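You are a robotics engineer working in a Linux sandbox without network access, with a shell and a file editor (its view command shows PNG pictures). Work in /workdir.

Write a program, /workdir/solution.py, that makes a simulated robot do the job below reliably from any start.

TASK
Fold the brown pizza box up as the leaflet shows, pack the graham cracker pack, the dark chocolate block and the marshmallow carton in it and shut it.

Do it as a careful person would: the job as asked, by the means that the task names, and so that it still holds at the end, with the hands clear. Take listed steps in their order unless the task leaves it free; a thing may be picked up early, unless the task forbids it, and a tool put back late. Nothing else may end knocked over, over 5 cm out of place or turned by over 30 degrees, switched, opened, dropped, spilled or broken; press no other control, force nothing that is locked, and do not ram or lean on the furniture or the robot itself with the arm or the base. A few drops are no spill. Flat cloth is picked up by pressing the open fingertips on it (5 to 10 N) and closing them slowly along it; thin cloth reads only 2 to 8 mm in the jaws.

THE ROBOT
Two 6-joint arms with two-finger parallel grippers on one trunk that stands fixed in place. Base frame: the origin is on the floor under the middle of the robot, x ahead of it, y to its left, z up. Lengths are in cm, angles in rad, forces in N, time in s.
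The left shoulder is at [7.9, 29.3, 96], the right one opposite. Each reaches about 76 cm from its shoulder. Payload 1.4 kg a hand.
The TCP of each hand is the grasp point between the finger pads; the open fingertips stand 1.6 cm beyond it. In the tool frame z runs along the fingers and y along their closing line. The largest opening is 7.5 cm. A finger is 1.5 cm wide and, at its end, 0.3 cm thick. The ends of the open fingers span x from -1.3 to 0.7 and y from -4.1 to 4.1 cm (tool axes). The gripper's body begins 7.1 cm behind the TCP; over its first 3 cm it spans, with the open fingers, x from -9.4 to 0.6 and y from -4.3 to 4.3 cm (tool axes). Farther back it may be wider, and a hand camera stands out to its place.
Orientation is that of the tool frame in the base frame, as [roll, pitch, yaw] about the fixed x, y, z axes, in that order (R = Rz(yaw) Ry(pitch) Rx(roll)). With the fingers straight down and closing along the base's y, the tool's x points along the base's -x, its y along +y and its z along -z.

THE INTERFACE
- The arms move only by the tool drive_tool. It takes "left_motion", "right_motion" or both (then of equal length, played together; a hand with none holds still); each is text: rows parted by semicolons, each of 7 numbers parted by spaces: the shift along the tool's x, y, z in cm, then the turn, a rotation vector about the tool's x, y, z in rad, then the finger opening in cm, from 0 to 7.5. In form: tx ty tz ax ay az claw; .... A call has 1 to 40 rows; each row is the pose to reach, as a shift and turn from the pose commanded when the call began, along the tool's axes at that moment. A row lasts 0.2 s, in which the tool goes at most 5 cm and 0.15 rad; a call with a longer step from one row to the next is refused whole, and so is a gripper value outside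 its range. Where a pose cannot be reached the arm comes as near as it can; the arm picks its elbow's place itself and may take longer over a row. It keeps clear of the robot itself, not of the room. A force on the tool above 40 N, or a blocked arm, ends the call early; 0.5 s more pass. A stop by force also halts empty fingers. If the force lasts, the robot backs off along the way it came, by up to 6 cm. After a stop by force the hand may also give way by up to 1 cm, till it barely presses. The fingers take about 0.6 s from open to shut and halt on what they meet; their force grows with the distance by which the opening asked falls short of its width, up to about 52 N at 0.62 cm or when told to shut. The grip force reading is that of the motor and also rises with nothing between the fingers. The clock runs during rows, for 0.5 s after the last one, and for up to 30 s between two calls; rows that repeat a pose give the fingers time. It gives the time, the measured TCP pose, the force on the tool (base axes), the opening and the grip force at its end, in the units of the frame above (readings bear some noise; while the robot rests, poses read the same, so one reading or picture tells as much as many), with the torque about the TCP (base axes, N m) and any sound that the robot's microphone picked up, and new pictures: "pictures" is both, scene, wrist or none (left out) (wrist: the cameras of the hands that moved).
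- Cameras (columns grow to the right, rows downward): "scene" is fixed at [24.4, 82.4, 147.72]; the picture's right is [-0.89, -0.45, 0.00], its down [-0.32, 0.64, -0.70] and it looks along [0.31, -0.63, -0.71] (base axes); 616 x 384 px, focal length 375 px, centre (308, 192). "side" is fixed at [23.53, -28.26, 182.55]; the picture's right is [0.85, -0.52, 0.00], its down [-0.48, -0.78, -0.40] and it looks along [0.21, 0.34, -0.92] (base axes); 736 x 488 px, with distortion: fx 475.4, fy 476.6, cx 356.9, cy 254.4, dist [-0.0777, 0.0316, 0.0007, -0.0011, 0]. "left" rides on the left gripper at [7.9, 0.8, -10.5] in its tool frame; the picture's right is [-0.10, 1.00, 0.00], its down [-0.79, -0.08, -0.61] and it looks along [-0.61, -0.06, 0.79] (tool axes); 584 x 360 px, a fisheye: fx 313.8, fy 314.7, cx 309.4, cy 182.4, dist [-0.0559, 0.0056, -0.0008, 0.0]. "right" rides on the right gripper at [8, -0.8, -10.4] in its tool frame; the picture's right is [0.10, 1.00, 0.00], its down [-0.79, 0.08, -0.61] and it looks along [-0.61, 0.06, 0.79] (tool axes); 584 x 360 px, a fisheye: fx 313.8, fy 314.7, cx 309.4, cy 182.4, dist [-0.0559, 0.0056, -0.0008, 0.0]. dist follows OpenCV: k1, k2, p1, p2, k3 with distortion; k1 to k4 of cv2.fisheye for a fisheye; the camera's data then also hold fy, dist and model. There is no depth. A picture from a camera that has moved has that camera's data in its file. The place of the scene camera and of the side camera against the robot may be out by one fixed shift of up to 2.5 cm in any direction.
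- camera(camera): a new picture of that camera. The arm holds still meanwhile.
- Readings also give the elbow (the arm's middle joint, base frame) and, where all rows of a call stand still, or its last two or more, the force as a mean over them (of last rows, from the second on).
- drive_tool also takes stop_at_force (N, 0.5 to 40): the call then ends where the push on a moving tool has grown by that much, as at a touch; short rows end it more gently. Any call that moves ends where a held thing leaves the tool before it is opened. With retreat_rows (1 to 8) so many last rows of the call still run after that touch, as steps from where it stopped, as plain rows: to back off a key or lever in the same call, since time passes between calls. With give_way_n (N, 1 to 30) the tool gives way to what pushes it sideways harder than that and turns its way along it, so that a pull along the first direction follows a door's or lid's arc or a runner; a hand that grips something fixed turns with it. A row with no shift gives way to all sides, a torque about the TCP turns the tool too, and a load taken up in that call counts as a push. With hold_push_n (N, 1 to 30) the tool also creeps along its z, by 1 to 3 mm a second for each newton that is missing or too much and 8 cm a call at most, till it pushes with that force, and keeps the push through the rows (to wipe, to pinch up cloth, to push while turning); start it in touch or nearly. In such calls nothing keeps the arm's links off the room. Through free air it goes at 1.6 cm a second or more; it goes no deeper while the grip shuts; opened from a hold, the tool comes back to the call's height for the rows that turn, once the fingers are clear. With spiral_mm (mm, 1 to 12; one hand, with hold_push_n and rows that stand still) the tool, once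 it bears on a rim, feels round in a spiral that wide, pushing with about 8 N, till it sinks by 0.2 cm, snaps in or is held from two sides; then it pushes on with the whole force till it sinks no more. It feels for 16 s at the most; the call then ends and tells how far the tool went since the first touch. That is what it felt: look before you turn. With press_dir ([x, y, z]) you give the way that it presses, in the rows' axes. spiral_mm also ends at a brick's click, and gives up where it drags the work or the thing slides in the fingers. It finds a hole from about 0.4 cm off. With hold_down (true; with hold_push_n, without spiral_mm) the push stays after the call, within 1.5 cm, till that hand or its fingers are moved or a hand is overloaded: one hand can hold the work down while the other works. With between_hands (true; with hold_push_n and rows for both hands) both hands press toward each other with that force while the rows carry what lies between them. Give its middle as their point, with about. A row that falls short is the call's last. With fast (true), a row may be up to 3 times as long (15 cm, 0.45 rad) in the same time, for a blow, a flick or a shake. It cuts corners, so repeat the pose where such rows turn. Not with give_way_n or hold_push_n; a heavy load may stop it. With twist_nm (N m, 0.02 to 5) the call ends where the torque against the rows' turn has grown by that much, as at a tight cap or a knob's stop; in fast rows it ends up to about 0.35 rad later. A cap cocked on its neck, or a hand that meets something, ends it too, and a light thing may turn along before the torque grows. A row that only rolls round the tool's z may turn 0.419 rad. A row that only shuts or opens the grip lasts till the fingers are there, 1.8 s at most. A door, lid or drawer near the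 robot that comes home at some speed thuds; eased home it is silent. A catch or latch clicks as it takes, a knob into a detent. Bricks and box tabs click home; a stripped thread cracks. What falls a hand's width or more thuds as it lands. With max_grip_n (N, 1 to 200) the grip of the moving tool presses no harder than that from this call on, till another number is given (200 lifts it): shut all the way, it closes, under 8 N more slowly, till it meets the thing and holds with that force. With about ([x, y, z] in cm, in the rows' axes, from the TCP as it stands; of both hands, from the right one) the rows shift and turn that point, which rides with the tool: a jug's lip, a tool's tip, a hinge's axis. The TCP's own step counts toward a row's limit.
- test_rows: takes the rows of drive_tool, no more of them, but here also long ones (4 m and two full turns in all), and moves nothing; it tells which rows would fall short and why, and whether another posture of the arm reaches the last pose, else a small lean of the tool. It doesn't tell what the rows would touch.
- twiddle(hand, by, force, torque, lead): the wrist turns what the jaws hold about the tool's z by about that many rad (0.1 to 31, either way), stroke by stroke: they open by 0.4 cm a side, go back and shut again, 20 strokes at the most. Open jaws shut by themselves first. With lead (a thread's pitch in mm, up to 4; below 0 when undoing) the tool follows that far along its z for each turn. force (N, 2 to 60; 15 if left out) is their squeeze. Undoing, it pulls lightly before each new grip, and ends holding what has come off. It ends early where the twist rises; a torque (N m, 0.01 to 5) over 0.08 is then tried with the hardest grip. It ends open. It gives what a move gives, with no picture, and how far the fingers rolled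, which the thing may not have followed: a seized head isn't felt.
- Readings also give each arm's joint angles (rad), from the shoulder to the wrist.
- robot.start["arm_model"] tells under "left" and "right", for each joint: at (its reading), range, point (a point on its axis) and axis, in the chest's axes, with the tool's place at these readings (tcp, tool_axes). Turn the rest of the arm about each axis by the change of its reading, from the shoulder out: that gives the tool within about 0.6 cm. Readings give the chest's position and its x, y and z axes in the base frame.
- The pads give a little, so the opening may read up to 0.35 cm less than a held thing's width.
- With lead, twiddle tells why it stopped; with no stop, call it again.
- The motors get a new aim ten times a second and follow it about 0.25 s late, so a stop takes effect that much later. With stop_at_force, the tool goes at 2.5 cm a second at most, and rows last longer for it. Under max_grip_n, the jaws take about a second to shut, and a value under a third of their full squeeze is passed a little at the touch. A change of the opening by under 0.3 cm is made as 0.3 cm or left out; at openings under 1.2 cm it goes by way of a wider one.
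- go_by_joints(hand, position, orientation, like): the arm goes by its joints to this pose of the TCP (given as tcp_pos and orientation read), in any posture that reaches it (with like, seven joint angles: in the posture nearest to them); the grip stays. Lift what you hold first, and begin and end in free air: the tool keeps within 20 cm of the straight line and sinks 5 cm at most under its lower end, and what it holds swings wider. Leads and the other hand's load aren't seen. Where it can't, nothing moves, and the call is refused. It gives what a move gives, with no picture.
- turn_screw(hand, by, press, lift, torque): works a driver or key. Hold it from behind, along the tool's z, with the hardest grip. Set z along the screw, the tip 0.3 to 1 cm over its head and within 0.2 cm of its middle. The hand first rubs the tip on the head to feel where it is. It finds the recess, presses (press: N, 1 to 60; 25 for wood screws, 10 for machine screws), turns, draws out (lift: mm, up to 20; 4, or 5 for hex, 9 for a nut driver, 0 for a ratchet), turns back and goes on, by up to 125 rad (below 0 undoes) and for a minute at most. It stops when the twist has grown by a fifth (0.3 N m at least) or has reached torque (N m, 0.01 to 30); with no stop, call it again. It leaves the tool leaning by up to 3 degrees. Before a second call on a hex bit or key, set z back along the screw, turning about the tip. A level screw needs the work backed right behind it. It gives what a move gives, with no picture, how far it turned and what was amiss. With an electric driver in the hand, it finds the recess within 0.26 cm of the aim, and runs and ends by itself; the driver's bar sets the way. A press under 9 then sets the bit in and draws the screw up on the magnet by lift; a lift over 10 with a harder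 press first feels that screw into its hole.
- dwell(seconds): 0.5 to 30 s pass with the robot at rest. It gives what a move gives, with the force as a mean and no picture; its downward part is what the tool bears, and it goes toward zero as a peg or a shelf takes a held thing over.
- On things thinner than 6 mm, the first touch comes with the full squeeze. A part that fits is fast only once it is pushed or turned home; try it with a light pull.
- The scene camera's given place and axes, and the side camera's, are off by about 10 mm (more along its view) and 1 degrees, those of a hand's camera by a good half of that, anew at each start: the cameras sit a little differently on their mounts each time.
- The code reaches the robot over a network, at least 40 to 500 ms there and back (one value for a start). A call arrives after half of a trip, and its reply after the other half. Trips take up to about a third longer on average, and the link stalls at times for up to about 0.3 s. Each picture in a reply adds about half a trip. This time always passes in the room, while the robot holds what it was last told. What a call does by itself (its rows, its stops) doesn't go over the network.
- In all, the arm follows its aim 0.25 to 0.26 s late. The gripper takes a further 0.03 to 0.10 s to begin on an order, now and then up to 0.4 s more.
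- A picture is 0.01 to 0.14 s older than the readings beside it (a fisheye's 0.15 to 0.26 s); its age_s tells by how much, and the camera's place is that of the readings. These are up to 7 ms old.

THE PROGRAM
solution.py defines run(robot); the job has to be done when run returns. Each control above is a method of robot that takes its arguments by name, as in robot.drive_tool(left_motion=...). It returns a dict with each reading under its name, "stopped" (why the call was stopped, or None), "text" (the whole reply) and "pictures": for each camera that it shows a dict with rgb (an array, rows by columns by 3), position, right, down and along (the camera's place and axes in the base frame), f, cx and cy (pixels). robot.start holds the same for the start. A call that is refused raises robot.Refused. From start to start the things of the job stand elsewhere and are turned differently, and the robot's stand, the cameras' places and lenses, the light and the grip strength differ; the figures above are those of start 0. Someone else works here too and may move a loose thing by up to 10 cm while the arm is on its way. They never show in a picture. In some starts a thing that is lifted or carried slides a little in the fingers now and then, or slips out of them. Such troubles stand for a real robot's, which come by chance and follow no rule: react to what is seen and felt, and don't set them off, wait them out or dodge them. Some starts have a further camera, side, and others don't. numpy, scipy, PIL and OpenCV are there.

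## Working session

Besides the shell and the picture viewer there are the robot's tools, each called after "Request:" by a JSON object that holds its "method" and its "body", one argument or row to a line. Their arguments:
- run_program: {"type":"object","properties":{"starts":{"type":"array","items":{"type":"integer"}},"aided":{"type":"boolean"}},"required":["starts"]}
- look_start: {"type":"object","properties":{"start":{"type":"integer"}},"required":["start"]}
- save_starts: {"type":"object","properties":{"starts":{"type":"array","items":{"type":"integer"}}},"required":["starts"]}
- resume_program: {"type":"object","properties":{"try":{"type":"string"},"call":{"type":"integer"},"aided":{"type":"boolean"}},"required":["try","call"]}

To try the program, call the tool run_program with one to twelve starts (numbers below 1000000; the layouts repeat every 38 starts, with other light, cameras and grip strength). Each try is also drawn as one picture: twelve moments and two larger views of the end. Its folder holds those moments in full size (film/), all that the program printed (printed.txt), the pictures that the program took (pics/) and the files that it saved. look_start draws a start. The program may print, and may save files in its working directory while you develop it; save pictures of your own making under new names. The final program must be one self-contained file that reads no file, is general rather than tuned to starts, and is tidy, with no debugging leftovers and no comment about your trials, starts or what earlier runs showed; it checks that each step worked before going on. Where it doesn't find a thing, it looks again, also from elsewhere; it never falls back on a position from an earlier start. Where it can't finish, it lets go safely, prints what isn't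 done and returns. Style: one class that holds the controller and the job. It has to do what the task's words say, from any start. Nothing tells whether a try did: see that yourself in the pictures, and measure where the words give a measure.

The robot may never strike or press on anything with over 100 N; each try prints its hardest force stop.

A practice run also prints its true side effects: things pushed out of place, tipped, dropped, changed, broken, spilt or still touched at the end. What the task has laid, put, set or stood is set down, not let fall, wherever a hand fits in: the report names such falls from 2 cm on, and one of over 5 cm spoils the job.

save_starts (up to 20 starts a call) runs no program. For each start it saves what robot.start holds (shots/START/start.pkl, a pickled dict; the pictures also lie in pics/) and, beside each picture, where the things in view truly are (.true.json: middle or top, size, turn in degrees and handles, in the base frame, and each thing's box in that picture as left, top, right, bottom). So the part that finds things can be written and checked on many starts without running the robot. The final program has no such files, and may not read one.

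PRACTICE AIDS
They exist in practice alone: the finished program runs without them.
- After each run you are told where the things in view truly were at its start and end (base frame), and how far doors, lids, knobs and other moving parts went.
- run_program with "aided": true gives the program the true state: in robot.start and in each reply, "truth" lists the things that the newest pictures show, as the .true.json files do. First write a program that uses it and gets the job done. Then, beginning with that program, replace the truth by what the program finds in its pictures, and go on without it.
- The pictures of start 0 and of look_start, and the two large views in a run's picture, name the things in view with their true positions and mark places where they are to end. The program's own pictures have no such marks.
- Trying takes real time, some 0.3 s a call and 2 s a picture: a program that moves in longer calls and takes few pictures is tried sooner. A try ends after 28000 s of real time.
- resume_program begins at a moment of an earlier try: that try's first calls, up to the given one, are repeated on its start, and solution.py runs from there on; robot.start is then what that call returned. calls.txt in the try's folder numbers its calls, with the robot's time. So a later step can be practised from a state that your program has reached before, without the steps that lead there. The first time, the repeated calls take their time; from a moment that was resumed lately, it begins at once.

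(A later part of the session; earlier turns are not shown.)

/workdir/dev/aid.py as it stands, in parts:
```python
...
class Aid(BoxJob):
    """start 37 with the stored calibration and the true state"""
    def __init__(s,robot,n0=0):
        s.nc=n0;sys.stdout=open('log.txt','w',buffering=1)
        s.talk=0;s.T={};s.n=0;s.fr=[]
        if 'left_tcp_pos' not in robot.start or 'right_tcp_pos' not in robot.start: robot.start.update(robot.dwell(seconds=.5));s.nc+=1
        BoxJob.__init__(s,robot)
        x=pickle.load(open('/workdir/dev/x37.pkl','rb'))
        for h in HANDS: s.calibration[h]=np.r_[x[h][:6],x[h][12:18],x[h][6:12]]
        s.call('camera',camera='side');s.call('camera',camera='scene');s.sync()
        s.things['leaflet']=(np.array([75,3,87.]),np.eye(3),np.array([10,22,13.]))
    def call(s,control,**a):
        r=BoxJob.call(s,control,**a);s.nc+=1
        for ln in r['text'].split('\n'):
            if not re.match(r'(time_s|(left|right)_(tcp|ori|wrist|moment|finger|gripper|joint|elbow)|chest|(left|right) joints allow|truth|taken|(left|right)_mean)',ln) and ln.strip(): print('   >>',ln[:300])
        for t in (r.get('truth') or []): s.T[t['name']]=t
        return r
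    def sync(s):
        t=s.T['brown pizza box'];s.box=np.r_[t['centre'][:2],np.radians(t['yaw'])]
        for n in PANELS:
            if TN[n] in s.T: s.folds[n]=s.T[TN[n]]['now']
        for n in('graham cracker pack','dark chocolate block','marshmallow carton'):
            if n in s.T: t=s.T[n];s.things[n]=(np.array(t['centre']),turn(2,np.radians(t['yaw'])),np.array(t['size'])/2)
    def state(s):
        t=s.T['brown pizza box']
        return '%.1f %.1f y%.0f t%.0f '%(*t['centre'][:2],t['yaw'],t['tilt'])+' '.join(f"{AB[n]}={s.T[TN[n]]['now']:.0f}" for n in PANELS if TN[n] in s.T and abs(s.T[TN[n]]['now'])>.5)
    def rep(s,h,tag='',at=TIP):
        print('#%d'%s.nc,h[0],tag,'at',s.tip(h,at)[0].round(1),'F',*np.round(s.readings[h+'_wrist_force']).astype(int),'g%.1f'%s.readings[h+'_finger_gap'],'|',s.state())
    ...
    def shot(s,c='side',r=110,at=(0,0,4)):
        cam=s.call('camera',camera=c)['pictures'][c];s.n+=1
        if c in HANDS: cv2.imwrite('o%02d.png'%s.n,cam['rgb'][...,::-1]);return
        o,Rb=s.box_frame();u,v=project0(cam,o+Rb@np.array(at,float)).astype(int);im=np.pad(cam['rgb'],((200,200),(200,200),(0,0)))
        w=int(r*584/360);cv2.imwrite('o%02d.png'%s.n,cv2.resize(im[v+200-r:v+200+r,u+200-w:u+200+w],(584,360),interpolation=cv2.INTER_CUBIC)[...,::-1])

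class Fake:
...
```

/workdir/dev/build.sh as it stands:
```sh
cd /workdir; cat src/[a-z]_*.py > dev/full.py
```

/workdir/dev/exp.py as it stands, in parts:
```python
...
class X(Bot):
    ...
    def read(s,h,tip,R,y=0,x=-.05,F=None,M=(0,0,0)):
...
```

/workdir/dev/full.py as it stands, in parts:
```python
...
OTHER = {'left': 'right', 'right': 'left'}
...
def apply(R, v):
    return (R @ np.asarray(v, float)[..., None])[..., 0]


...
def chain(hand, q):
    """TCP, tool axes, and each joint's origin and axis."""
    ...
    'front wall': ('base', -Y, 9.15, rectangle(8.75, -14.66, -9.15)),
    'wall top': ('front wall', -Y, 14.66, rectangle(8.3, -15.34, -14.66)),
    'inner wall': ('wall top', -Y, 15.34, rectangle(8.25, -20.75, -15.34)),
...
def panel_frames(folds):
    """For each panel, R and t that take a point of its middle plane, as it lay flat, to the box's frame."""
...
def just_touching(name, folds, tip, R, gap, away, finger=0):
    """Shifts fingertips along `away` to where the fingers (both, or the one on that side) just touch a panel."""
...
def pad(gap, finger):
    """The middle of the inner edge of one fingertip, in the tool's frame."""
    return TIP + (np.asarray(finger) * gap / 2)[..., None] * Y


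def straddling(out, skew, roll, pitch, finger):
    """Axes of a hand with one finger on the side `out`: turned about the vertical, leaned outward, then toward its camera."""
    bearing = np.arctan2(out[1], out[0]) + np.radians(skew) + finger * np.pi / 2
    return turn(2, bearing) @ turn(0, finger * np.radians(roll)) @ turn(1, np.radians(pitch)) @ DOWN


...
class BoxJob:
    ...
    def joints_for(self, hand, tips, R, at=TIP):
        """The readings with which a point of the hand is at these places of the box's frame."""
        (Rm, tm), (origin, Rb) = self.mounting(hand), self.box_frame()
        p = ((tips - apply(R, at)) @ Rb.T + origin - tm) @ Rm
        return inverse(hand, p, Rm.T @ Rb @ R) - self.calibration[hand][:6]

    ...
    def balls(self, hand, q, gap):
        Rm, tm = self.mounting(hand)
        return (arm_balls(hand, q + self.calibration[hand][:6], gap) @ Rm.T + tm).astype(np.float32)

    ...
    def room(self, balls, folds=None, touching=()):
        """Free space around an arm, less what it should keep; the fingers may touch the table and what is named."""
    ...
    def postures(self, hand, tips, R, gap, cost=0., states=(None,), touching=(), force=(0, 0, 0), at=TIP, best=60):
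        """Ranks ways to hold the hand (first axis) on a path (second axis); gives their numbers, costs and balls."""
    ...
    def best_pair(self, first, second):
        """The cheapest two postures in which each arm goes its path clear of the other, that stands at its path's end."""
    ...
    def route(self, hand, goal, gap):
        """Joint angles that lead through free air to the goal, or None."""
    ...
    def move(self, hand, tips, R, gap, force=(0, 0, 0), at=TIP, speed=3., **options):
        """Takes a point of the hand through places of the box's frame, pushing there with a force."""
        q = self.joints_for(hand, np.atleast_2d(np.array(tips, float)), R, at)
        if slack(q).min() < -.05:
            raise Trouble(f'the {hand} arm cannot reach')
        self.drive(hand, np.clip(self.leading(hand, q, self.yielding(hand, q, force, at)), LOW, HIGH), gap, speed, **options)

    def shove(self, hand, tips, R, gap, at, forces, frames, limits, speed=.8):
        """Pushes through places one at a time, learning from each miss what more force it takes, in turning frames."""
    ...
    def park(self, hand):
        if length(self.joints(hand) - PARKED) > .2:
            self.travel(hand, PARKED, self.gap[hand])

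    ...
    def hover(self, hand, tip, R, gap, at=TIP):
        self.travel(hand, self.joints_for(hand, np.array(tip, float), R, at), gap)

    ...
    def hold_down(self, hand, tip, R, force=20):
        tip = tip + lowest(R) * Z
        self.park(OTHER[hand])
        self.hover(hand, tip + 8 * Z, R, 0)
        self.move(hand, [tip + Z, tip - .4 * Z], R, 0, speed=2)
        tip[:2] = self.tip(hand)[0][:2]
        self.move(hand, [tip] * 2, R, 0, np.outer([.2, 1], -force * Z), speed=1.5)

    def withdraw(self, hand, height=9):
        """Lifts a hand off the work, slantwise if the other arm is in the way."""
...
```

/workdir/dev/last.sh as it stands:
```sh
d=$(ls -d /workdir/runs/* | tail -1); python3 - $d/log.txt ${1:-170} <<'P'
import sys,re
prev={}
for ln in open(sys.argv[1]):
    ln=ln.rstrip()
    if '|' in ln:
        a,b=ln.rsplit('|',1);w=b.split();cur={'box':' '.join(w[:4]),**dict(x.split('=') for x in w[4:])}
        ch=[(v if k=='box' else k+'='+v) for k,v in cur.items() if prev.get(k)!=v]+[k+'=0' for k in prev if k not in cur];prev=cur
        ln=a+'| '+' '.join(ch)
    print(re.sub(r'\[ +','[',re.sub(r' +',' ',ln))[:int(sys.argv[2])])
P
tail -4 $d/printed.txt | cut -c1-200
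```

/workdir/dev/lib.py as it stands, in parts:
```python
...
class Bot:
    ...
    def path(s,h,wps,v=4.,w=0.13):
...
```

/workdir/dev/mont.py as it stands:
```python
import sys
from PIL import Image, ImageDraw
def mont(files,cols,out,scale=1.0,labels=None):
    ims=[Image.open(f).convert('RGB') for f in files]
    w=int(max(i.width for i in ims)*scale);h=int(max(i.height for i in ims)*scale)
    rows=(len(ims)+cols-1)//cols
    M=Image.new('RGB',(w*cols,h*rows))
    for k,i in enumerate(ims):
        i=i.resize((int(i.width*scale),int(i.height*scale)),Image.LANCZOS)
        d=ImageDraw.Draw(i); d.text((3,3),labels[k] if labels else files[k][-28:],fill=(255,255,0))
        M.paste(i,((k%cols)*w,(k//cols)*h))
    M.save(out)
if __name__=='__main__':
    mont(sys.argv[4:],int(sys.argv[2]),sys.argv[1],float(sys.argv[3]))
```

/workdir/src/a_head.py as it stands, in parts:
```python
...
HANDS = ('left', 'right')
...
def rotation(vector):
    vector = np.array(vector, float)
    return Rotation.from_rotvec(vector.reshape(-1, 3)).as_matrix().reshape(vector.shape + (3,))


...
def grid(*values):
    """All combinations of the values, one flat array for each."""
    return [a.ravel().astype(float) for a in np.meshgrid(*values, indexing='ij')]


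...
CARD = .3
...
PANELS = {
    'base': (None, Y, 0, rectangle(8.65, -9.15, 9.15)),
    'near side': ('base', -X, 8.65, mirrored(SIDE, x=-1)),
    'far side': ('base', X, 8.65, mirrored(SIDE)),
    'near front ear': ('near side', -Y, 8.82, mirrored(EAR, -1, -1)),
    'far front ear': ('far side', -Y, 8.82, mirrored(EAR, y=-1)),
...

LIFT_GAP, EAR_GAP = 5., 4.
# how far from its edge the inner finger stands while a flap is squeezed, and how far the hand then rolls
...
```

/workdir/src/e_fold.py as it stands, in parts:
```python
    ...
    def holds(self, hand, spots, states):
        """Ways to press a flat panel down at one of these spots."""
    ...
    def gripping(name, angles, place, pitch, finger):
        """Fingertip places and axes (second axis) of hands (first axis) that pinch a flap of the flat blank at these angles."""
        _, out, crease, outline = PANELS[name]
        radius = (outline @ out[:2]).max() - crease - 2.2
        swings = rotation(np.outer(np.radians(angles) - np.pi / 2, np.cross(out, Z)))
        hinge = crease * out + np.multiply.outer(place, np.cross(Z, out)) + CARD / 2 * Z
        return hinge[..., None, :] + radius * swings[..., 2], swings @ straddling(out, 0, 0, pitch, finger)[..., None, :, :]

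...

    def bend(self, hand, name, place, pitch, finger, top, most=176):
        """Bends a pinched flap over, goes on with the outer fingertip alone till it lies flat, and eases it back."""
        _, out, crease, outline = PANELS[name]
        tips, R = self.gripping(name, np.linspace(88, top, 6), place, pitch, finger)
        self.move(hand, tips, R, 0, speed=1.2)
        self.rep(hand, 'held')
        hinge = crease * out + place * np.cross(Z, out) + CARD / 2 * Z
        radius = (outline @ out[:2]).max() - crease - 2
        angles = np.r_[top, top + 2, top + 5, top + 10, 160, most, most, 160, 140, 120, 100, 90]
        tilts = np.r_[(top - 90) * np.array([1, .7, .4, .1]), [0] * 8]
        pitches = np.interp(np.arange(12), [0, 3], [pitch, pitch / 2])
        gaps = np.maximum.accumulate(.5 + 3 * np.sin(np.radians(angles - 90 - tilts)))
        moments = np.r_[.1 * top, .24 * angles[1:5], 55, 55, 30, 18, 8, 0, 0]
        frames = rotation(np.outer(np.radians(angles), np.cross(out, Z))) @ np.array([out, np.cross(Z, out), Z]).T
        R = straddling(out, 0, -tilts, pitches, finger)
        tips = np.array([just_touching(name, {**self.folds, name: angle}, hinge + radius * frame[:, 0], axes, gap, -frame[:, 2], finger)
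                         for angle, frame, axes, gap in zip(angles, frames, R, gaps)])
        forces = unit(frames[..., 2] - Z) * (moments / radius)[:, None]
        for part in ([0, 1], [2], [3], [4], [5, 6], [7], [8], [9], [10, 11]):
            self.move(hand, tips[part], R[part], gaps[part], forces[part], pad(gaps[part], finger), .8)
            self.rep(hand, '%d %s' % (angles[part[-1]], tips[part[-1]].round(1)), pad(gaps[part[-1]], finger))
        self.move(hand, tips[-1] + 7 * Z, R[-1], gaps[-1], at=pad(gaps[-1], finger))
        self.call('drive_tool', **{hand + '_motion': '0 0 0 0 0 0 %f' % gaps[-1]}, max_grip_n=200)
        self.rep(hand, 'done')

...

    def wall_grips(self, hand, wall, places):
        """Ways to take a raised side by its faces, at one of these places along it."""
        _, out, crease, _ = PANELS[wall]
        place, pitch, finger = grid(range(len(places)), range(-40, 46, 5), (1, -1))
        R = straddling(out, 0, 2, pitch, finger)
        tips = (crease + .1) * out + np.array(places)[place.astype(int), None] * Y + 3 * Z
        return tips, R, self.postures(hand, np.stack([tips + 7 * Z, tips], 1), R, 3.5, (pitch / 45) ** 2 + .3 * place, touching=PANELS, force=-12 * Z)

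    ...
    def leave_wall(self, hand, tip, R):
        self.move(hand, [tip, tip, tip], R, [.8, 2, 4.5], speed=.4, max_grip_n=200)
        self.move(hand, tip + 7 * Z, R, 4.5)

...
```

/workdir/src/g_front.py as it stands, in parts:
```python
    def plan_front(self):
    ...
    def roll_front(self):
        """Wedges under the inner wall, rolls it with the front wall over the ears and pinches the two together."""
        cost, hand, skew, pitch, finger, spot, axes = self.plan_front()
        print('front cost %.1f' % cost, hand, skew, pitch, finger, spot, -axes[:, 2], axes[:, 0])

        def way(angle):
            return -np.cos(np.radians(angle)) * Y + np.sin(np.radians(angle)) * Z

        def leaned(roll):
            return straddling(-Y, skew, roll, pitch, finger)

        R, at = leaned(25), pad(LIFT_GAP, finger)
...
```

```bash
cd /workdir; bash dev/last.sh
```

```text
near side again right [2.97 0. 30. 1. 130. ]
#84 r gripped at [-8.7 0.1 3.6] F 2 4 0 g0.2 | 39.3 10.0 y-1 t0 ns=88 fs=83 ffe=-1 fbe=-1
#85 r held at [-6.3 0.1 2.9] F -11 -8 2 g0.2 | 39.6 10.1 y-1 t0 ns=128
#86 r 132 [-6.5 0. 2.9] at [-5. -0.8 1.2] F 0 1 5 g1.3 | 42.9 9.9 y1 t0 ns=111
#87 r 135 [-6.4 0. 2.8] at [-5.1 -1. 1. ] F 0 2 4 g1.9 | 43.5 9.9 y2 t0 ns=96
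#88 r 140 [-6.2 0. 2.6] at [-5.2 -1.1 0.6] F 1 4 2 g2.7 | 44.0 9.9 y3 t0 ns=80
#89 r 160 [-5.5 0. 1.7] at [-5.6 -1.1 0.5] F 0 3 7 g3.3 | 44.2 9.8 y3 t0 ns=76
#90 r 176 [-5.2 0. 0.7] at [-5.7 -1. 0.5] F -3 -1 15 g3.3 | 
#91 r 160 [-5.5 0. 1.7] at [-5.6 -1.2 0.5] F 0 1 7 g3.3 | 
#92 r 140 [-6.2 0. 2.6] at [-5.6 -1.2 0.7] F 2 4 -1 g3.4 | 
#93 r 120 [-7.1 0. 3.3] at [-6.5 -0.6 2.3] F 2 3 -1 g3.4 | 
#94 r 90 [-8.8 0. 3.6] at [-8.6 -0.1 3.5] F 3 2 0 g3.4 | 43.8 9.8 y2 t0 ns=72
#96 r done at [-7. -0.3 10.3] F 0 -2 -2 g3.4 | 
far side again left [31.99 0. -35. -1. 130. ]
#100 l gripped at [9.5 -0. 4.2] F 8 -1 0 g0.2 | 44.7 9.8 y2 t1 fs=90 fbe=5 bw=1
#101 l held at [6.8 0.1 3. ] F 1 1 4 g0.2 | 44.6 9.8 y2 t1 fs=130 fbe=0 bw=0
#102 l 132 [6.5 0. 2.9] at [6.4 -0. 2.7] F 3 0 7 g1.3 | 44.0 10.1 y1 t0 fs=138 ffe=-4 fbe=-4
#103 l 135 [6.4 0. 2.8] at [6.4 0.1 2.6] F 2 0 7 g2.0 | 43.9 10.1 y1 t0 fs=139 ffe=-7 fbe=-7
#104 l 140 [6.2 0. 2.6] at [6.6 0.1 2.5] F 3 1 8 g2.7 | 43.8 10.1 y1 t0
#105 l 160 [5.5 0. 1.7] at [5.8 0.8 0.6] F 1 4 14 g3.3 | 40.7 10.4 y-1 t0 ns=71 fs=98 ffe=-1 fbe=-1
#106 l 176 [5.2 0. 0.8] at [5.9 0.9 0.6] F 4 1 16 g3.6 | 40.6 10.4 y-1 t0 fs=90 fbe=2
#107 l 160 [5.5 0. 1.7] at [4.9 1.1 0.3] F -1 1 5 g3.6 | 39.8 10.5 y0 t0 fs=88
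#108 l 140 [6.2 0. 2.7] at [3.4 1.3 0.1] F -8 2 2 g3.6 | 38.5 10.6 y0 t0 fs=84 fbe=1
#109 l 120 [7.1 0. 3.3] at [5.5 0.5 1.8] F 0 0 0 g3.6 | 38.4 10.6 y0 t0
#110 l 90 [8.8 0. 3.6] at [8.5 0.1 3.5] F -2 1 1 g3.6 | 39.7 10.4 y1 t0 fs=79
#112 l done at [6.9 0. 10.2] F 0 1 -1 g3.6 | 
```

```bash
cd /workdir; cat >> src/g_front.py <<'E'

    def lock_front(self):
        """Rolls the raised inner wall over the ears with the inner fingertip and pinches it against the front wall."""
        cost, hand, skew, pitch, finger, spot, axes = self.plan_front()
        print('front cost %.1f' % cost, hand, skew, pitch, finger, spot, -axes[:, 2], axes[:, 0])
        names = 'front wall', 'wall top', 'inner wall'
        first = [self.folds[name] for name in names]
        # the three creases, the fingertip's distance from the last one, the hand's roll, the push along and across the inner wall
        stages = np.array([(first[0] - 15, *first[1:], 4, 35, 0, 0), (*first, 4, 35, 0, 0), (75, 25, 34, 4, 35, -.5, 1.5), (87, 30, 37, 4, 35, -1.5, 3),
                           (88, 36, 43, 4, 35, -1.5, 4), (88, 42, 50, 3.8, 35, -1, 5), (88, 50, 60, 3.6, 35, 0, 6), (88, 60, 70, 3.4, 32, 0, 7),
                           (89, 72, 80, 3.3, 20, 0, 7), (90, 82, 86, 3.4, 8, 0, 7), (90, 90, 90, 3.6, 0, 0, 7)], float)
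        tips, frames, gaps, R = [], [], [], straddling(-Y, skew, stages[:, 4], pitch, finger)
        for stage, A in zip(stages, R):
            folds = {**self.folds, **dict(zip(names, stage))}
            Rp, tp = panel_frames(folds)['inner wall']
            tip = just_touching('inner wall', folds, tp - (15.34 + stage[3]) * Rp[:, 1], A, 5, -Rp[:, 2], -finger)
            tips.append(tip)
            frames.append(Rp @ np.array([-Y, X, Z]).T)
            gaps.append(min(7, abs(tip[1] + 9.3) / np.cos(np.radians(stage[4]))) if stage[0] > 80 else 7)
        tips, frames, gaps = np.array(tips), np.array(frames), np.array(gaps)
        forces = apply(frames, stages[:, [5, 5, 6]] * [1, 0, 1])
        self.hold_down(OTHER[hand], spot, axes, 28)
        at = pad(7, -finger)
        self.hover(hand, tips[0] + 4 * Z, R[0], 7, at)
        self.move(hand, tips[:2], R[:2], 7, at=at, speed=1.5)
        self.shove(hand, tips[2:6], R[2:6], 7, at, forces[2:6], frames[2:6], [(2, 1, 3)] * 4)
        self.shot()
        for k in range(6, len(tips)):
            self.move(hand, [tips[k]] * 2, R[k], gaps[k], forces[k][2] * Z - 3 * Z, pad(gaps[k], -finger), .8, max_grip_n=40)
            self.rep(hand, '%s %.1f' % (tips[k].round(1), gaps[k]), pad(gaps[k], -finger))
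        self.move(hand, [(0, -8.8, 2)] * 3, R[-1], 0, -5 * Z, speed=.8, max_grip_n=40)
        self.rep(hand, 'shut')
        self.shot()
        self.move(hand, [(0, -8.8, 2), (0, -8.8, 2), (0, -8.8, 10)], R[-1], 4, speed=1.5, max_grip_n=200)
        self.withdraw(OTHER[hand])
        self.rep(hand, 'done')
E
bash dev/build.sh; cat > solution.py <<'E'
import sys
sys.path.insert(0,'/workdir/dev')
from aid import *
def run(robot):
    b=Aid(robot,142);b.talk=1
    b.lock_front();b.sync()
    b.park('left');b.park('right');b.shot();b.shot('scene',70)
E
tail -2 runs/047*/calls.txt
```

```text
141 392.6 s camera
142 393.0 s camera
```

Request:
{"method": "resume_program", "body": {
  "try": "047_start37",
  "call": 142,
  "aided": true
}}

```text
start 37: the program crashed; ended at 407 s after 8 calls; force stops 0; side effects: none; picture: runs/049_start37/film.png
truly, at the start (base frame, cm): brown pizza box middle [46.6, 2.2, 74.1], turned 2.0 degrees; graham cracker pack middle [22.1, -27.0, 75.1], turned -92.0 degrees; brown pizza box inside top [46.6, 2.4, 74.3], turned 2.0 degrees; dark chocolate block middle [40.6, -22.0, 74.8], turned -162.0 degrees; marshmallow carton middle [40.9, -37.2, 75.3], turned -142.0 degrees; brown pizza box left side middle [35.2, 1.8, 74.1], turned to -0.0 degrees (shut 90.0, open 0.0); brown pizza box left front ear middle [35.6, -9.9, 74.1], turned to -0.0 degrees (shut 90.0, open 0.0); brown pizza box left back ear middle [34.9, 13.6, 74.1], turned to 0.0 degrees (shut 90.0, open 0.0); brown pizza box front wall middle [47.0, -9.7, 74.1], turned to -0.0 degrees (shut 90.0, open 0.0); brown pizza box wall top middle [47.1, -12.8, 74.1], turned to -0.0 degrees (shut 90.0, open 0.0); brown pizza box inner wall middle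 [47.2, -15.9, 74.1], turned to -0.0 degrees (shut 90.0, open 0.0); brown pizza box back wall middle [46.3, 14.1, 74.1], turned to -0.0 degrees (shut 90.0, open 0.0); brown pizza box left lid wing middle [35.6, 25.5, 74.1], turned to 0.0 degrees (shut 90.0, open 0.0); brown pizza box right side middle [58.1, 2.5, 74.1], turned to -0.0 degrees (shut 90.0, open 0.0); brown pizza box right front ear middle [58.4, -9.2, 74.1], turned to -0.0 degrees (shut 90.0, open 0.0); brown pizza box lid middle [46.0, 25.5, 74.1], turned to 0.0 degrees (shut 90.0, open 0.0)
truly, at the end (base frame, cm): brown pizza box middle [39.1, 10.0, 74.2], turned -1.0 degrees; graham cracker pack middle [22.1, -27.0, 75.1], turned -92.0 degrees; brown pizza box inside top [39.1, 10.2, 74.3], turned -1.0 degrees; dark chocolate block middle [40.6, -22.1, 74.8], turned -164.0 degrees; marshmallow carton middle [40.9, -37.2, 75.3], turned -142.0 degrees; brown pizza box left lid wing middle [29.3, 33.9, 74.2], turned to 0.5 degrees (shut 90.0, open 0.0); brown pizza box lid flap middle [39.9, 44.2, 74.2], turned to 0.0 degrees (shut 90.0, open 0.0); brown pizza box lid middle [39.6, 33.3, 74.1], turned to 0.0 degrees (shut 90.0, open 0.0); brown pizza box left back ear middle [30.0, 22.0, 76.8], turned to 0.0 degrees (shut 90.0, open 0.0); brown pizza box back wall middle [39.3, 21.9, 74.1], turned to -0.0 degrees (shut 90.0, open 0.0); brown pizza box right lid wing middle [50.0, 33.4, 74.2], turned to 0.0 degrees (shut 90.0, open 0.0); brown pizza box right back ear middle [48.4, 21.5, 76.9], turned to -1.1 degrees (shut 90.0, open 0.0); brown pizza box left side middle [29.8, 10.2, 76.8], turned to 76.1 degrees (shut 90.0, open 0.0)
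truly, parts that move: brown pizza box left side turns from 90 (shut) to 0 (open) degrees: -0 at the start, -0 to 87.3 on the way, 76.1 at the end; brown pizza box left front ear turns from 90 (shut) to 0 (open) degrees: -0 at the start, -0 to 165.9 on the way, 83.7 at the end; brown pizza box left back ear turns from 90 (shut) to 0 (open) degrees: 0 at the start, 0 to 0 on the way, 0 at the end; brown pizza box front wall turns from 90 (shut) to 0 (open) degrees: -0 at the start, -0.1 to 94 on the way, 52.7 at the end; brown pizza box wall top turns from 90 (shut) to 0 (open) degrees: -0 at the start, -0 to 44.8 on the way, 22 at the end; brown pizza box inner wall turns from 90 (shut) to 0 (open) degrees: -0 at the start, -0 to 53.5 on the way, 30.7 at the end; brown pizza box back wall turns from 90 (shut) to 0 (open) degrees: -0 at the start, -0 to -0 on the way, -0 at the end; brown pizza box left lid wing turns from 90 (shut) to 0 (open) degrees: 0 at the start, 0 to 0.5 on the way, 0.5 at the end
Traceback (most recent call last):
  File "solution.py", line 6, in run
    b.lock_front();b.sync()
    ~~~~~~~~~~~~^^
  File "/workdir/dev/full.py", line 877, in lock_front
    self.hover(hand, tips[0] + 4 * Z, R[0], 7, at)
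    ~~~~~~~~~~^^^^^^^^^^^^^^^^^^^^^^^^^^^^^^^^^^^^
  File "/workdir/dev/full.py", line 508, in hover
    self.travel(hand, self.joints_for(hand, np.array(tip, float), R, at), gap)
    ~~~~~~~~~~~^^^^^^^^^^^^^^^^^^^^^^^^^^^^^^^^^^^^^^^^^^^^^^^^^^^^^^^^^^^^^^^
  File "/workdir/dev/full.py", line 498, in travel
    raise Trouble(f'no free way for the {hand} arm')
full.Trouble: no free way for the right arm
```

```bash
cd /workdir; bash dev/last.sh
```

```text
front cost 0.2 right 0.0 0.0 -1.0 [0. 3. 0.3] [0.04 0.2 0.98] [-0.86 -0.49 0.13]
    ~~~~~~~~~~~^^^^^^^^^^^^^^^^^^^^^^^^^^^^^^^^^^^^^^^^^^^^^^^^^^^^^^^^^^^^^^^
  File "/workdir/dev/full.py", line 498, in travel
    raise Trouble(f'no free way for the {hand} arm')
full.Trouble: no free way for the right arm
```

```bash
cd /workdir; sed -i 's/self.hover(hand, tips\[0\] + 4 \* Z, R\[0\], 7, at)/self.hover(hand, tips[0] + 3 * Z - 3 * Y, R[0], 7, at)/' src/g_front.py; bash dev/build.sh
```

```text
(no output)
```

Request:
{"method": "resume_program", "body": {
  "try": "047_start37",
  "call": 142,
  "aided": true
}}

```text
start 37: the program crashed; ended at 407 s after 8 calls; force stops 0; side effects: none; picture: runs/050_start37/film.png
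truly, at the start (base frame, cm): brown pizza box middle [46.6, 2.2, 74.1], turned 2.0 degrees; graham cracker pack middle [22.1, -27.0, 75.1], turned -92.0 degrees; brown pizza box inside top [46.6, 2.4, 74.3], turned 2.0 degrees; dark chocolate block middle [40.6, -22.0, 74.8], turned -162.0 degrees; marshmallow carton middle [40.9, -37.2, 75.3], turned -142.0 degrees; brown pizza box left side middle [35.2, 1.8, 74.1], turned to -0.0 degrees (shut 90.0, open 0.0); brown pizza box left front ear middle [35.6, -9.9, 74.1], turned to -0.0 degrees (shut 90.0, open 0.0); brown pizza box left back ear middle [34.9, 13.6, 74.1], turned to 0.0 degrees (shut 90.0, open 0.0); brown pizza box front wall middle [47.0, -9.7, 74.1], turned to -0.0 degrees (shut 90.0, open 0.0); brown pizza box wall top middle [47.1, -12.8, 74.1], turned to -0.0 degrees (shut 90.0, open 0.0); brown pizza box inner wall middle [47.2, -15.9, 74.1], turned to -0.0 degrees (shut 90.0, open 0.0); brown pizza box back wall middle [46.3, 14.1, 74.1], turned to -0.0 degrees (shut 90.0, open 0.0); brown pizza box left lid wing middle [35.6, 25.5, 74.1], turned to 0.0 degrees (shut 90.0, open 0.0); brown pizza box right side middle [58.1, 2.5, 74.1], turned to -0.0 degrees (shut 90.0, open 0.0); brown pizza box right front ear middle [58.4, -9.2, 74.1], turned to -0.0 degrees (shut 90.0, open 0.0); brown pizza box lid middle [46.0, 25.5, 74.1], turned to 0.0 degrees (shut 90.0, open 0.0)
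truly, at the end (base frame, cm): brown pizza box middle [39.1, 9.9, 74.2], turned -1.0 degrees; graham cracker pack middle [22.1, -27.0, 75.1], turned -92.0 degrees; brown pizza box inside top [39.1, 10.1, 74.3], turned -1.0 degrees; dark chocolate block middle [40.6, -22.1, 74.8], turned -164.0 degrees; marshmallow carton middle [40.9, -37.2, 75.3], turned -142.0 degrees; brown pizza box left lid wing middle [29.3, 33.9, 74.2], turned to 0.5 degrees (shut 90.0, open 0.0); brown pizza box lid flap middle [39.9, 44.2, 74.2], turned to 0.0 degrees (shut 90.0, open 0.0); brown pizza box lid middle [39.6, 33.3, 74.1], turned to 0.0 degrees (shut 90.0, open 0.0); brown pizza box left back ear middle [30.0, 21.9, 76.8], turned to 0.0 degrees (shut 90.0, open 0.0); brown pizza box back wall middle [39.3, 21.9, 74.1], turned to -0.0 degrees (shut 90.0, open 0.0); brown pizza box right lid wing middle [50.0, 33.4, 74.2], turned to 0.0 degrees (shut 90.0, open 0.0); brown pizza box right back ear middle [48.4, 21.5, 76.9], turned to -1.1 degrees (shut 90.0, open 0.0); brown pizza box left side middle [29.7, 10.2, 76.8], turned to 76.1 degrees (shut 90.0, open 0.0)
truly, parts that move: brown pizza box left side turns from 90 (shut) to 0 (open) degrees: -0 at the start, -0 to 76.1 on the way, 76.1 at the end; brown pizza box left front ear turns from 90 (shut) to 0 (open) degrees: -0 at the start, -0 to 83.7 on the way, 83.7 at the end; brown pizza box left back ear turns from 90 (shut) to 0 (open) degrees: 0 at the start, 0 to 0 on the way, 0 at the end; brown pizza box front wall turns from 90 (shut) to 0 (open) degrees: -0 at the start, -0 to 52.7 on the way, 52.7 at the end; brown pizza box wall top turns from 90 (shut) to 0 (open) degrees: -0 at the start, -0 to 22 on the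 way, 22 at the end; brown pizza box inner wall turns from 90 (shut) to 0 (open) degrees: -0 at the start, -0 to 30.7 on the way, 30.7 at the end; brown pizza box back wall turns from 90 (shut) to 0 (open) degrees: -0 at the start, -0 to -0 on the way, -0 at the end; brown pizza box left lid wing turns from 90 (shut) to 0 (open) degrees: 0 at the start, 0 to 0.5 on the way, 0.5 at the end
Traceback (most recent call last):
  File "solution.py", line 6, in run
    b.lock_front();b.sync()
    ~~~~~~~~~~~~^^
  File "/workdir/dev/full.py", line 877, in lock_front
    self.hover(hand, tips[0] + 3 * Z - 3 * Y, R[0], 7, at)
    ~~~~~~~~~~^^^^^^^^^^^^^^^^^^^^^^^^^^^^^^^^^^^^^^^^^^^^
  File "/workdir/dev/full.py", line 508, in hover
    self.travel(hand, self.joints_for(hand, np.array(tip, float), R, at), gap)
    ~~~~~~~~~~~^^^^^^^^^^^^^^^^^^^^^^^^^^^^^^^^^^^^^^^^^^^^^^^^^^^^^^^^^^^^^^^
  File "/workdir/dev/full.py", line 498, in travel
    raise Trouble(f'no free way for the {hand} arm')
full.Trouble: no free way for the right arm
```

```bash
cd /workdir; bash dev/last.sh
```

```text
front cost 0.2 right 0.0 0.0 -1.0 [0. 3. 0.3] [0.04 0.2 0.98] [-0.86 -0.49 0.13]
    ~~~~~~~~~~~^^^^^^^^^^^^^^^^^^^^^^^^^^^^^^^^^^^^^^^^^^^^^^^^^^^^^^^^^^^^^^^
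  File "/workdir/dev/full.py", line 498, in travel
    raise Trouble(f'no free way for the {hand} arm')
full.Trouble: no free way for the right arm
```

```bash
cd /workdir; cat > dev/t25.py <<'E'
import sys;sys.path.insert(0,'dev')
from aid import *
b=BoxJob(Fake());b.box=np.array([39.1,10,-.017]);b.folds.update({'near side':76,'far side':82,'near front ear':84,'far front ear':88,'front wall':53,'wall top':22,'inner wall':31})
R=straddling(-Y,0,35,0,-1);names = 'front wall', 'wall top', 'inner wall'
folds={**b.folds,'front wall':38};Rp,tp=panel_frames(folds)['inner wall'];print(Rp,tp-19.34*Rp[:,1])
tip=just_touching('inner wall',folds,tp-19.34*Rp[:,1],R,5,-Rp[:,2],1);print(tip)
q=b.joints_for('right',tip+3*Z-3*Y,R,pad(7,1));print(q,b.room(b.balls('right',q,7)),b.balls('right',q,7)[0])
E
python3 dev/t25.py
```

```text
[[ 1.    0.    0.  ]
 [ 0.   -0.02  1.  ]
 [ 0.   -1.   -0.02]] [  0.   -13.76   8.13]
[  0.   -14.16   8.14]
[0.25 0.53 1.84 0.59 0.98 0.32] 6.162104887063711 [ 39.4  -13.23  81.26]
```

```bash
cd /workdir; tail -9 runs/050*/calls.txt; python3 - <<'E'
s=open('/workdir/dev/aid.py').read()
s=s.replace("        s.things['leaflet']","        print('start |',s.state())\n        s.things['leaflet']")
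open('/workdir/dev/aid.py','w').write(s)
E
grep -n "" runs/050*/log.txt | cut -c1-200; ls runs/050*/pics | tail
```

```text
142 393.0 s camera
143 393.4 s camera
144 393.8 s camera
145 395.6 s go_by_joints
146 398.6 s drive_tool
147 400.4 s drive_tool
148 402.3 s drive_tool
149 403.3 s go_by_joints
150 406.5 s drive_tool
1:front cost 0.2 right 0.0 0.0 -1.0 [0.  3.  0.3] [0.04 0.2  0.98] [-0.86 -0.49  0.13]
182_scene.json
182_scene.png
183_side.json
183_side.png
184_scene.json
184_scene.png
```

```bash
cd /workdir; cat >> dev/t25.py <<'E'
x=pickle.load(open('/workdir/dev/x37.pkl','rb'))
for h in HANDS: b.calibration[h]=np.r_[x[h][:6],x[h][12:18],x[h][6:12]];b.readings[h+'_joint angles']=list(np.insert(PARKED,2,0))
b.things['leaflet']=(np.array([75,3,87.]),np.eye(3),np.array([10,22,13.]))
q=b.joints_for('right',tip+3*Z-3*Y,R,pad(7,1));p=b.route('right',q,7);print(None if p is None else len(p))
print(b.room(b.balls('right',PARKED,7)),chain('right',PARKED)[0])
E
python3 dev/t25.py | tail -2; python3 - <<'E'
import json
for f in ('183_side','184_scene'):
    try: print(list(json.load(open('/workdir/runs/050_start37/pics/%s.json'%f)).keys()))
    except Exception as e: print(e)
E
python3 dev/mont.py view/a.png 2 0.6 runs/050_start37/pics/183_side.png runs/050_start37/pics/184_scene.png
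```

```text
13
14.692731778934558 [ 27.64 -42.56 101.96]
['position', 'right', 'down', 'along', 'f', 'cx', 'cy', 'fy', 'dist', 'model', 'age_s']
['position', 'right', 'down', 'along', 'f', 'cx', 'cy', 'age_s']
```

View /workdir/view/a.png

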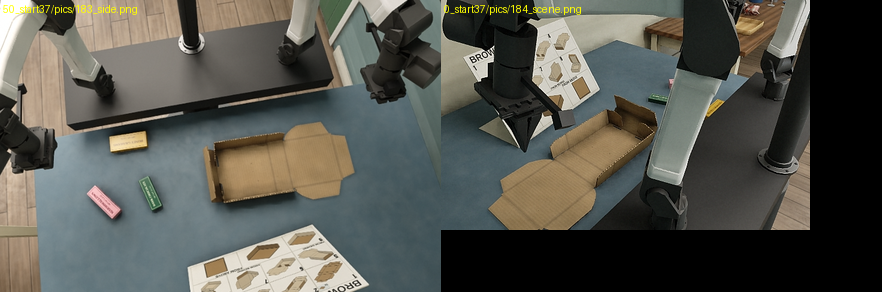

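```bash
cd /workdir; cat > solution.py <<'E'
import sys
sys.path.insert(0,'/workdir/dev')
from aid import *
def run(robot):
    b=Aid(robot,142);b.talk=1
    print(b.folds,list(b.things))
    for k,v in zip(('front wall','wall top','inner wall'),(53,22,31)): b.folds[k]=b.folds[k] or v
    b.lock_front();b.sync()
    b.park('left');b.park('right');b.shot();b.shot('scene',70)
E
```

```text
(no output)
```

Request:
{"method": "resume_program", "body": {
  "try": "047_start37",
  "call": 142,
  "aided": true
}}

```text
start 37: the program ran to its end; ended at 438 s after 27 calls; force stops 0; side effects: none; picture: runs/051_start37/film.png
truly, at the start (base frame, cm): brown pizza box middle [46.6, 2.2, 74.1], turned 2.0 degrees; graham cracker pack middle [22.1, -27.0, 75.1], turned -92.0 degrees; brown pizza box inside top [46.6, 2.4, 74.3], turned 2.0 degrees; dark chocolate block middle [40.6, -22.0, 74.8], turned -162.0 degrees; marshmallow carton middle [40.9, -37.2, 75.3], turned -142.0 degrees; brown pizza box left side middle [35.2, 1.8, 74.1], turned to -0.0 degrees (shut 90.0, open 0.0); brown pizza box left front ear middle [35.6, -9.9, 74.1], turned to -0.0 degrees (shut 90.0, open 0.0); brown pizza box left back ear middle [34.9, 13.6, 74.1], turned to 0.0 degrees (shut 90.0, open 0.0); brown pizza box front wall middle [47.0, -9.7, 74.1], turned to -0.0 degrees (shut 90.0, open 0.0); brown pizza box wall top middle [47.1, -12.8, 74.1], turned to -0.0 degrees (shut 90.0, open 0.0); brown pizza box inner wall middle [47.2, -15.9, 74.1], turned to -0.0 degrees (shut 90.0, open 0.0); brown pizza box back wall middle [46.3, 14.1, 74.1], turned to -0.0 degrees (shut 90.0, open 0.0); brown pizza box left lid wing middle [35.6, 25.5, 74.1],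 turned to 0.0 degrees (shut 90.0, open 0.0); brown pizza box right side middle [58.1, 2.5, 74.1], turned to -0.0 degrees (shut 90.0, open 0.0); brown pizza box right front ear middle [58.4, -9.2, 74.1], turned to -0.0 degrees (shut 90.0, open 0.0); brown pizza box lid middle [46.0, 25.5, 74.1], turned to 0.0 degrees (shut 90.0, open 0.0)
truly, at the end (base frame, cm): brown pizza box middle [39.1, 9.9, 74.2], turned -1.0 degrees; graham cracker pack middle [22.1, -27.0, 75.1], turned -92.0 degrees; brown pizza box inside top [39.1, 10.0, 74.3], turned -1.0 degrees; dark chocolate block middle [40.6, -22.1, 74.8], turned -164.0 degrees; marshmallow carton middle [40.9, -37.2, 75.3], turned -142.0 degrees; brown pizza box left lid wing middle [29.3, 33.8, 74.2], turned to 0.5 degrees (shut 90.0, open 0.0); brown pizza box lid flap middle [39.9, 44.1, 74.2], turned to 0.0 degrees (shut 90.0, open 0.0); brown pizza box lid middle [39.7, 33.2, 74.1], turned to 0.0 degrees (shut 90.0, open 0.0); brown pizza box left back ear middle [30.1, 21.9, 76.8], turned to 0.0 degrees (shut 90.0, open 0.0); brown pizza box back wall middle [39.4, 21.8, 74.1], turned to -0.0 degrees (shut 90.0, open 0.0); brown pizza box right lid wing middle [50.0, 33.3, 74.2], turned to 0.0 degrees (shut 90.0, open 0.0); brown pizza box right back ear middle [48.5, 21.4, 76.9], turned to -1.1 degrees (shut 90.0, open 0.0); brown pizza box left side middle [29.8, 10.1, 76.8], turned to 76.1 degrees (shut 90.0, open 0.0)
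truly, parts that move: brown pizza box left side turns from 90 (shut) to 0 (open) degrees: -0 at the start, -0 to 81.8 on the way, 76.1 at the end; brown pizza box left front ear turns from 90 (shut) to 0 (open) degrees: -0 at the start, -0 to 109.1 on the way, 87 at the end; brown pizza box left back ear turns from 90 (shut) to 0 (open) degrees: 0 at the start, 0 to 0 on the way, 0 at the end; brown pizza box front wall turns from 90 (shut) to 0 (open) degrees: -0 at the start, -0 to 92.9 on the way, 53.3 at the end; brown pizza box wall top turns from 90 (shut) to 0 (open) degrees: -0 at the start, -0 to 42.3 on the way, 21.8 at the end; brown pizza box inner wall turns from 90 (shut) to 0 (open) degrees: -0 at the start, -0 to 72 on the way, 38.6 at the end; brown pizza box back wall turns from 90 (shut) to 0 (open) degrees: -0 at the start, -0 to -0 on the way, -0 at the end; brown pizza box left lid wing turns from 90 (shut) to 0 (open) degrees: 0 at the start, 0 to 0.5 on the way, 0.5 at the end
```

```bash
cd /workdir; bash dev/last.sh 400
```

```text
start | 39.1 9.9 y-1 t0 ns=76 fbe=-1
{'base': 0.0, 'near side': 76.1, 'far side': 0.0, 'near front ear': 0.0, 'far front ear': 0.0, 'near back ear': 0.0, 'far back ear': -1.1, 'front wall': 0.0, 'wall top': 0.0, 'inner wall': 0.0, 'back wall': -0.0, 'lid': -0.0, 'near wing': 0.5, 'far wing': 0.0, 'lid flap': 0.0} ['graham cracker pack', 'dark chocolate block', 'marshmallow carton', 'leaflet']
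front cost 4.2 right 0.0 5.0 -1.0 [0. 3. 0.3] [0.04 0.2 0.98] [-0.86 -0.49 0.13]
#152 r [0. -7.9 9.2] [0. 0.7 -1.4] at [-0.2 -8.3 8.9] F -2 -1 1 g6.9 | fs=82 nfe=85 ffe=88 fw=73 wt=25 iw=34
#153 r [0. -5.6 8.2] [0.2 0.7 -3.7] at [-0.2 -6.2 7.5] F -2 -2 2 g7.0 | nfe=89 fw=82 wt=33 iw=46
#154 r [0. -5.1 7.3] [0.2 0.8 -4.2] at [-0.1 -5.3 7.1] F -2 0 5 g7.0 | nfe=100 ffe=91 fw=89
#155 r [0. -5.1 6.4] [0.4 0.7 -5.5] at [-0.1 -5. 6.8] F -3 -1 6 g7.0 | ns=78 nfe=106 ffe=104 fw=92 wt=31 iw=50
#157 r [0. -5.4 5.2] 4.8 at [-0. -5. 6.5] F -1 -2 12 g5.0 | ns=79 fs=81 ffe=109 fw=93 wt=25 iw=63
#158 r [0. -6. 4.1] 3.9 at [-0. -5.5 6.4] F -4 -5 15 g4.1 | ffe=112 wt=19 iw=72
#159 r [0. -6.9 3.1] 2.6 at [-0.1 -6.2 6.2] F -2 -5 16 g2.9 | ns=80 ffe=110 wt=22
#160 r [0. -7.6 2.5] 1.7 at [0. -6.9 6.2] F -2 -5 16 g1.9 | ns=81 fs=82 nfe=108 ffe=108 wt=28 iw=66
#161 r [0. -8.3 2.1] 1.0 at [0.2 -7.4 6.3] F -2 -2 15 g1.1 | ns=82 nfe=109 wt=36 iw=56
#162 r shut at [0.2 -8. 6.4] F -2 -2 20 g0.0 | ns=81 nfe=108 ffe=109 wt=42 iw=46
#165 r done at [-0.2 -8.8 9.6] F -1 0 0 g4.0 | ns=76 nfe=87 ffe=89 fw=53 wt=22 iw=39
```

```bash
cd /workdir; python3 - <<'E'
s=open('src/e_fold.py').read()
a=s.index("    def bend(self");b=s.index("    def wall_grips")
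s=s[:a]+'''    def bend(self, hand, name, place, pitch, finger, top):
        """Bends a pinched flap far over, holds it there for the crease to set, and eases it back."""
        angles = np.r_[np.linspace(88, top, 6), np.linspace(top, 86, 6)[1:]]
        tips, R = self.gripping(name, angles, place, pitch, finger)
        self.move(hand, tips[:6], R[:6], 0, speed=1.2)
        self.call('dwell', seconds=20)
        self.rep(hand, 'held')
        self.move(hand, tips[6:], R[6:], 0, speed=.8)
        self.leave_wall(hand, tips[-1], R[-1])
        self.rep(hand, 'done')

    @staticmethod
    def swings(name, angles):
        """For a flap at these angles: the way to its free edge, along its crease and out of its inner face, as columns."""
        out = PANELS[name][1]
        return rotation(np.outer(np.radians(angles), np.cross(out, Z))) @ np.array([out, np.cross(Z, out), Z]).T

    def plan_crease(self, name, spots):
        _, out, crease, outline = PANELS[name]
        frames = self.swings(name, [85, 85, 125, 165])
        place, tilt, pitch, finger = grid((0, -3, 3), (8, 16, 24), range(-30, 41, 5), (1, -1))
        R = straddling(out, 0, -tilt, pitch, finger)
        hinges = crease * out + np.outer(place, np.cross(Z, out)) + CARD / 2 * Z
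        tips = hinges[:, None] + 4.2 * frames[..., 0] + np.outer([6, 0, 0, 0], Z)
        cost = (pitch / 35) ** 2 + ((tilt - 18) / 12) ** 2 + (place / 5) ** 2
        options = []
        for hand in HANDS:
            places, axes, holding = self.holds(OTHER[hand], spots, [self.folds, {**self.folds, name: 165}])
            total, i, j = self.best_pair(self.postures(hand, tips, R, HOOK_GAP, cost, touching=[name], force=frames[..., 2] * np.c_[[0, 0, 6, 9]], at=pad(HOOK_GAP, finger)[:, None]), holding)
            if i is not None:
                options.append((total, hand, hinges[i], R[i], finger[i], places[j], axes[j], (tilt[i], pitch[i])))
        return min(options, key=lambda option: option[0], default=(np.inf,))

    def crease(self, name, spots, peak, seconds):
        """Presses a raised flap nearly flat with the outer fingertip, the inner one hooked over its edge, so that it stays upright."""
        cost, hand, hinge, R, finger, spot, axes, info = self.plan_crease(name, spots)
        print(name, 'crease %.1f' % cost, hand, hinge, finger, np.array(info), spot, -axes[:, 2], axes[:, 0])
        first, at = self.folds[name], pad(HOOK_GAP, finger)
        angles = np.r_[first - 8, np.linspace(first + 12, peak, 6)]
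        frames = self.swings(name, angles)
        tips = np.array([just_touching(name, {**self.folds, name: angle}, hinge + 4.3 * frame[:, 0], R, HOOK_GAP, -frame[:, 2], finger)
                         for angle, frame in zip(angles, frames)])
        forces = frames[..., 2] * (.5 / 4.2 * np.clip(angles - first, 0, .45 * angles))[:, None]
        self.hold_down(OTHER[hand], spot, axes, 27)
        self.hover(hand, tips[0] + 6 * Z, R, 3.5, at=pad(3.5, finger))
        self.move(hand, [tips[0]] * 2, R, [3.5, HOOK_GAP], at=pad(np.array([3.5, HOOK_GAP]), finger), speed=2)
        self.shove(hand, tips[1:], R, HOOK_GAP, at, forces[1:], frames[1:], [(2, 2, 3)] * 6)
        self.call('dwell', seconds=seconds)
        self.rep(hand, 'held', at)
        self.move(hand, tips[-2:0:-1], R, HOOK_GAP, forces[-2:0:-1] * np.c_[[.7, .6, .4, .2, 0]], at, .7)
        self.move(hand, [tips[1], tips[1] + 6 * Z], R, 3, at=pad(3, finger))
        self.withdraw(OTHER[hand])
        self.rep(hand, 'done')

'''+s[b:]
open('src/e_fold.py','w').write(s)
s=open('src/a_head.py').read()
s=s.replace("LIFT_GAP, EAR_GAP = 5., 4.","LIFT_GAP, EAR_GAP, HOOK_GAP = 5., 4., 1.6")
open('src/a_head.py','w').write(s)
s=open('dev/aid.py').read()
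s=s.replace("s.call('camera',camera='side');s.call('camera',camera='scene');s.sync()","s.call('camera',camera='side');s.call('dwell',seconds=.5);s.sync()")
open('dev/aid.py','w').write(s)
E
bash dev/build.sh; cat > solution.py <<'E'
import sys
sys.path.insert(0,'/workdir/dev')
from aid import *
def run(robot):
    b=Aid(robot,76);b.talk=1
    S=[(0,-13,0),(0,13,0),(0,18,.2),(0,-18,.2)]
    b.crease('near side',S,165,10);b.sync()
    b.crease('far side',S,165,10);b.sync()
E
```

```text
(no output)
```

Request:
{"method": "resume_program", "body": {
  "try": "047_start37",
  "call": 76,
  "aided": true
}}

```text
start 37: the program ran to its end; ended at 340 s after 40 calls; force stops 0; side effects: none; picture: runs/052_start37/film.png
truly, at the start (base frame, cm): brown pizza box middle [46.6, 2.2, 74.1], turned 2.0 degrees; graham cracker pack middle [22.1, -27.0, 75.1], turned -92.0 degrees; brown pizza box inside top [46.6, 2.4, 74.3], turned 2.0 degrees; dark chocolate block middle [40.6, -22.0, 74.8], turned -162.0 degrees; marshmallow carton middle [40.9, -37.2, 75.3], turned -142.0 degrees; brown pizza box left side middle [35.2, 1.8, 74.1], turned to -0.0 degrees (shut 90.0, open 0.0); brown pizza box left front ear middle [35.6, -9.9, 74.1], turned to -0.0 degrees (shut 90.0, open 0.0); brown pizza box left back ear middle [34.9, 13.6, 74.1], turned to 0.0 degrees (shut 90.0, open 0.0); brown pizza box front wall middle [47.0, -9.7, 74.1], turned to -0.0 degrees (shut 90.0, open 0.0); brown pizza box wall top middle [47.1, -12.8, 74.1], turned to -0.0 degrees (shut 90.0, open 0.0); brown pizza box inner wall middle [47.2, -15.9, 74.1], turned to -0.0 degrees (shut 90.0, open 0.0); brown pizza box back wall middle [46.3, 14.1, 74.1], turned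 to -0.0 degrees (shut 90.0, open 0.0); brown pizza box left lid wing middle [35.6, 25.5, 74.1], turned to 0.0 degrees (shut 90.0, open 0.0); brown pizza box right side middle [58.1, 2.5, 74.1], turned to -0.0 degrees (shut 90.0, open 0.0); brown pizza box right front ear middle [58.4, -9.2, 74.1], turned to -0.0 degrees (shut 90.0, open 0.0); brown pizza box lid middle [46.0, 25.5, 74.1], turned to 0.0 degrees (shut 90.0, open 0.0)
truly, at the end (base frame, cm): brown pizza box middle [39.2, 10.0, 74.2], turned -1.0 degrees; graham cracker pack middle [22.1, -27.0, 75.1], turned -92.0 degrees; brown pizza box inside top [39.2, 10.1, 74.3], turned -1.0 degrees; dark chocolate block middle [40.6, -22.1, 74.8], turned -164.0 degrees; marshmallow carton middle [40.9, -37.2, 75.3], turned -142.0 degrees; brown pizza box right side middle [48.0, 9.8, 76.9], turned to 85.5 degrees (shut 90.0, open 0.0); brown pizza box inner wall middle [38.8, -8.1, 74.1], turned to 0.2 degrees (shut 90.0, open 0.0); brown pizza box wall top middle [38.8, -5.0, 74.2], turned to -0.2 degrees (shut 90.0, open 0.0); brown pizza box front wall middle [38.9, -2.0, 74.2], turned to -0.0 degrees (shut 90.0, open 0.0); brown pizza box right front ear middle [47.9, -2.0, 76.9], turned to -2.8 degrees (shut 90.0, open 0.0); brown pizza box left front ear middle [29.1, -1.3, 76.9], turned to -24.9 degrees (shut 90.0, open 0.0); brown pizza box right back ear middle [48.5, 21.5, 76.9], turned to -3.9 degrees (shut 90.0, open 0.0); brown pizza box back wall middle [39.4, 21.9, 74.2], turned to 0.0 degrees (shut 90.0, open 0.0); brown pizza box left side middle [30.6, 10.2, 76.9], turned to 91.5 degrees (shut 90.0, open 0.0); brown pizza box left back ear middle [29.6, 21.7, 76.9], turned to -25.1 degrees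 (shut 90.0, open 0.0); brown pizza box right lid wing middle [50.1, 33.4, 74.2], turned to 0.0 degrees (shut 90.0, open 0.0)
truly, parts that move: brown pizza box left side turns from 90 (shut) to 0 (open) degrees: -0 at the start, -0 to 154.2 on the way, 91.5 at the end; brown pizza box left front ear turns from 90 (shut) to 0 (open) degrees: -0 at the start, -49.5 to -0 on the way, -24.9 at the end; brown pizza box left back ear turns from 90 (shut) to 0 (open) degrees: 0 at the start, -49.8 to 0 on the way, -25.1 at the end; brown pizza box front wall turns from 90 (shut) to 0 (open) degrees: -0 at the start, -0 to 0.2 on the way, -0 at the end; brown pizza box wall top turns from 90 (shut) to 0 (open) degrees: -0 at the start, -0.2 to -0 on the way, -0.2 at the end; brown pizza box inner wall turns from 90 (shut) to 0 (open) degrees: -0 at the start, -0 to 0.2 on the way, 0.2 at the end; brown pizza box back wall turns from 90 (shut) to 0 (open) degrees: -0 at the start, -0.2 to -0 on the way, 0 at the end; brown pizza box left lid wing turns from 90 (shut) to 0 (open) degrees: 0 at the start, 0 to 0.5 on the way, 0.5 at the end
```

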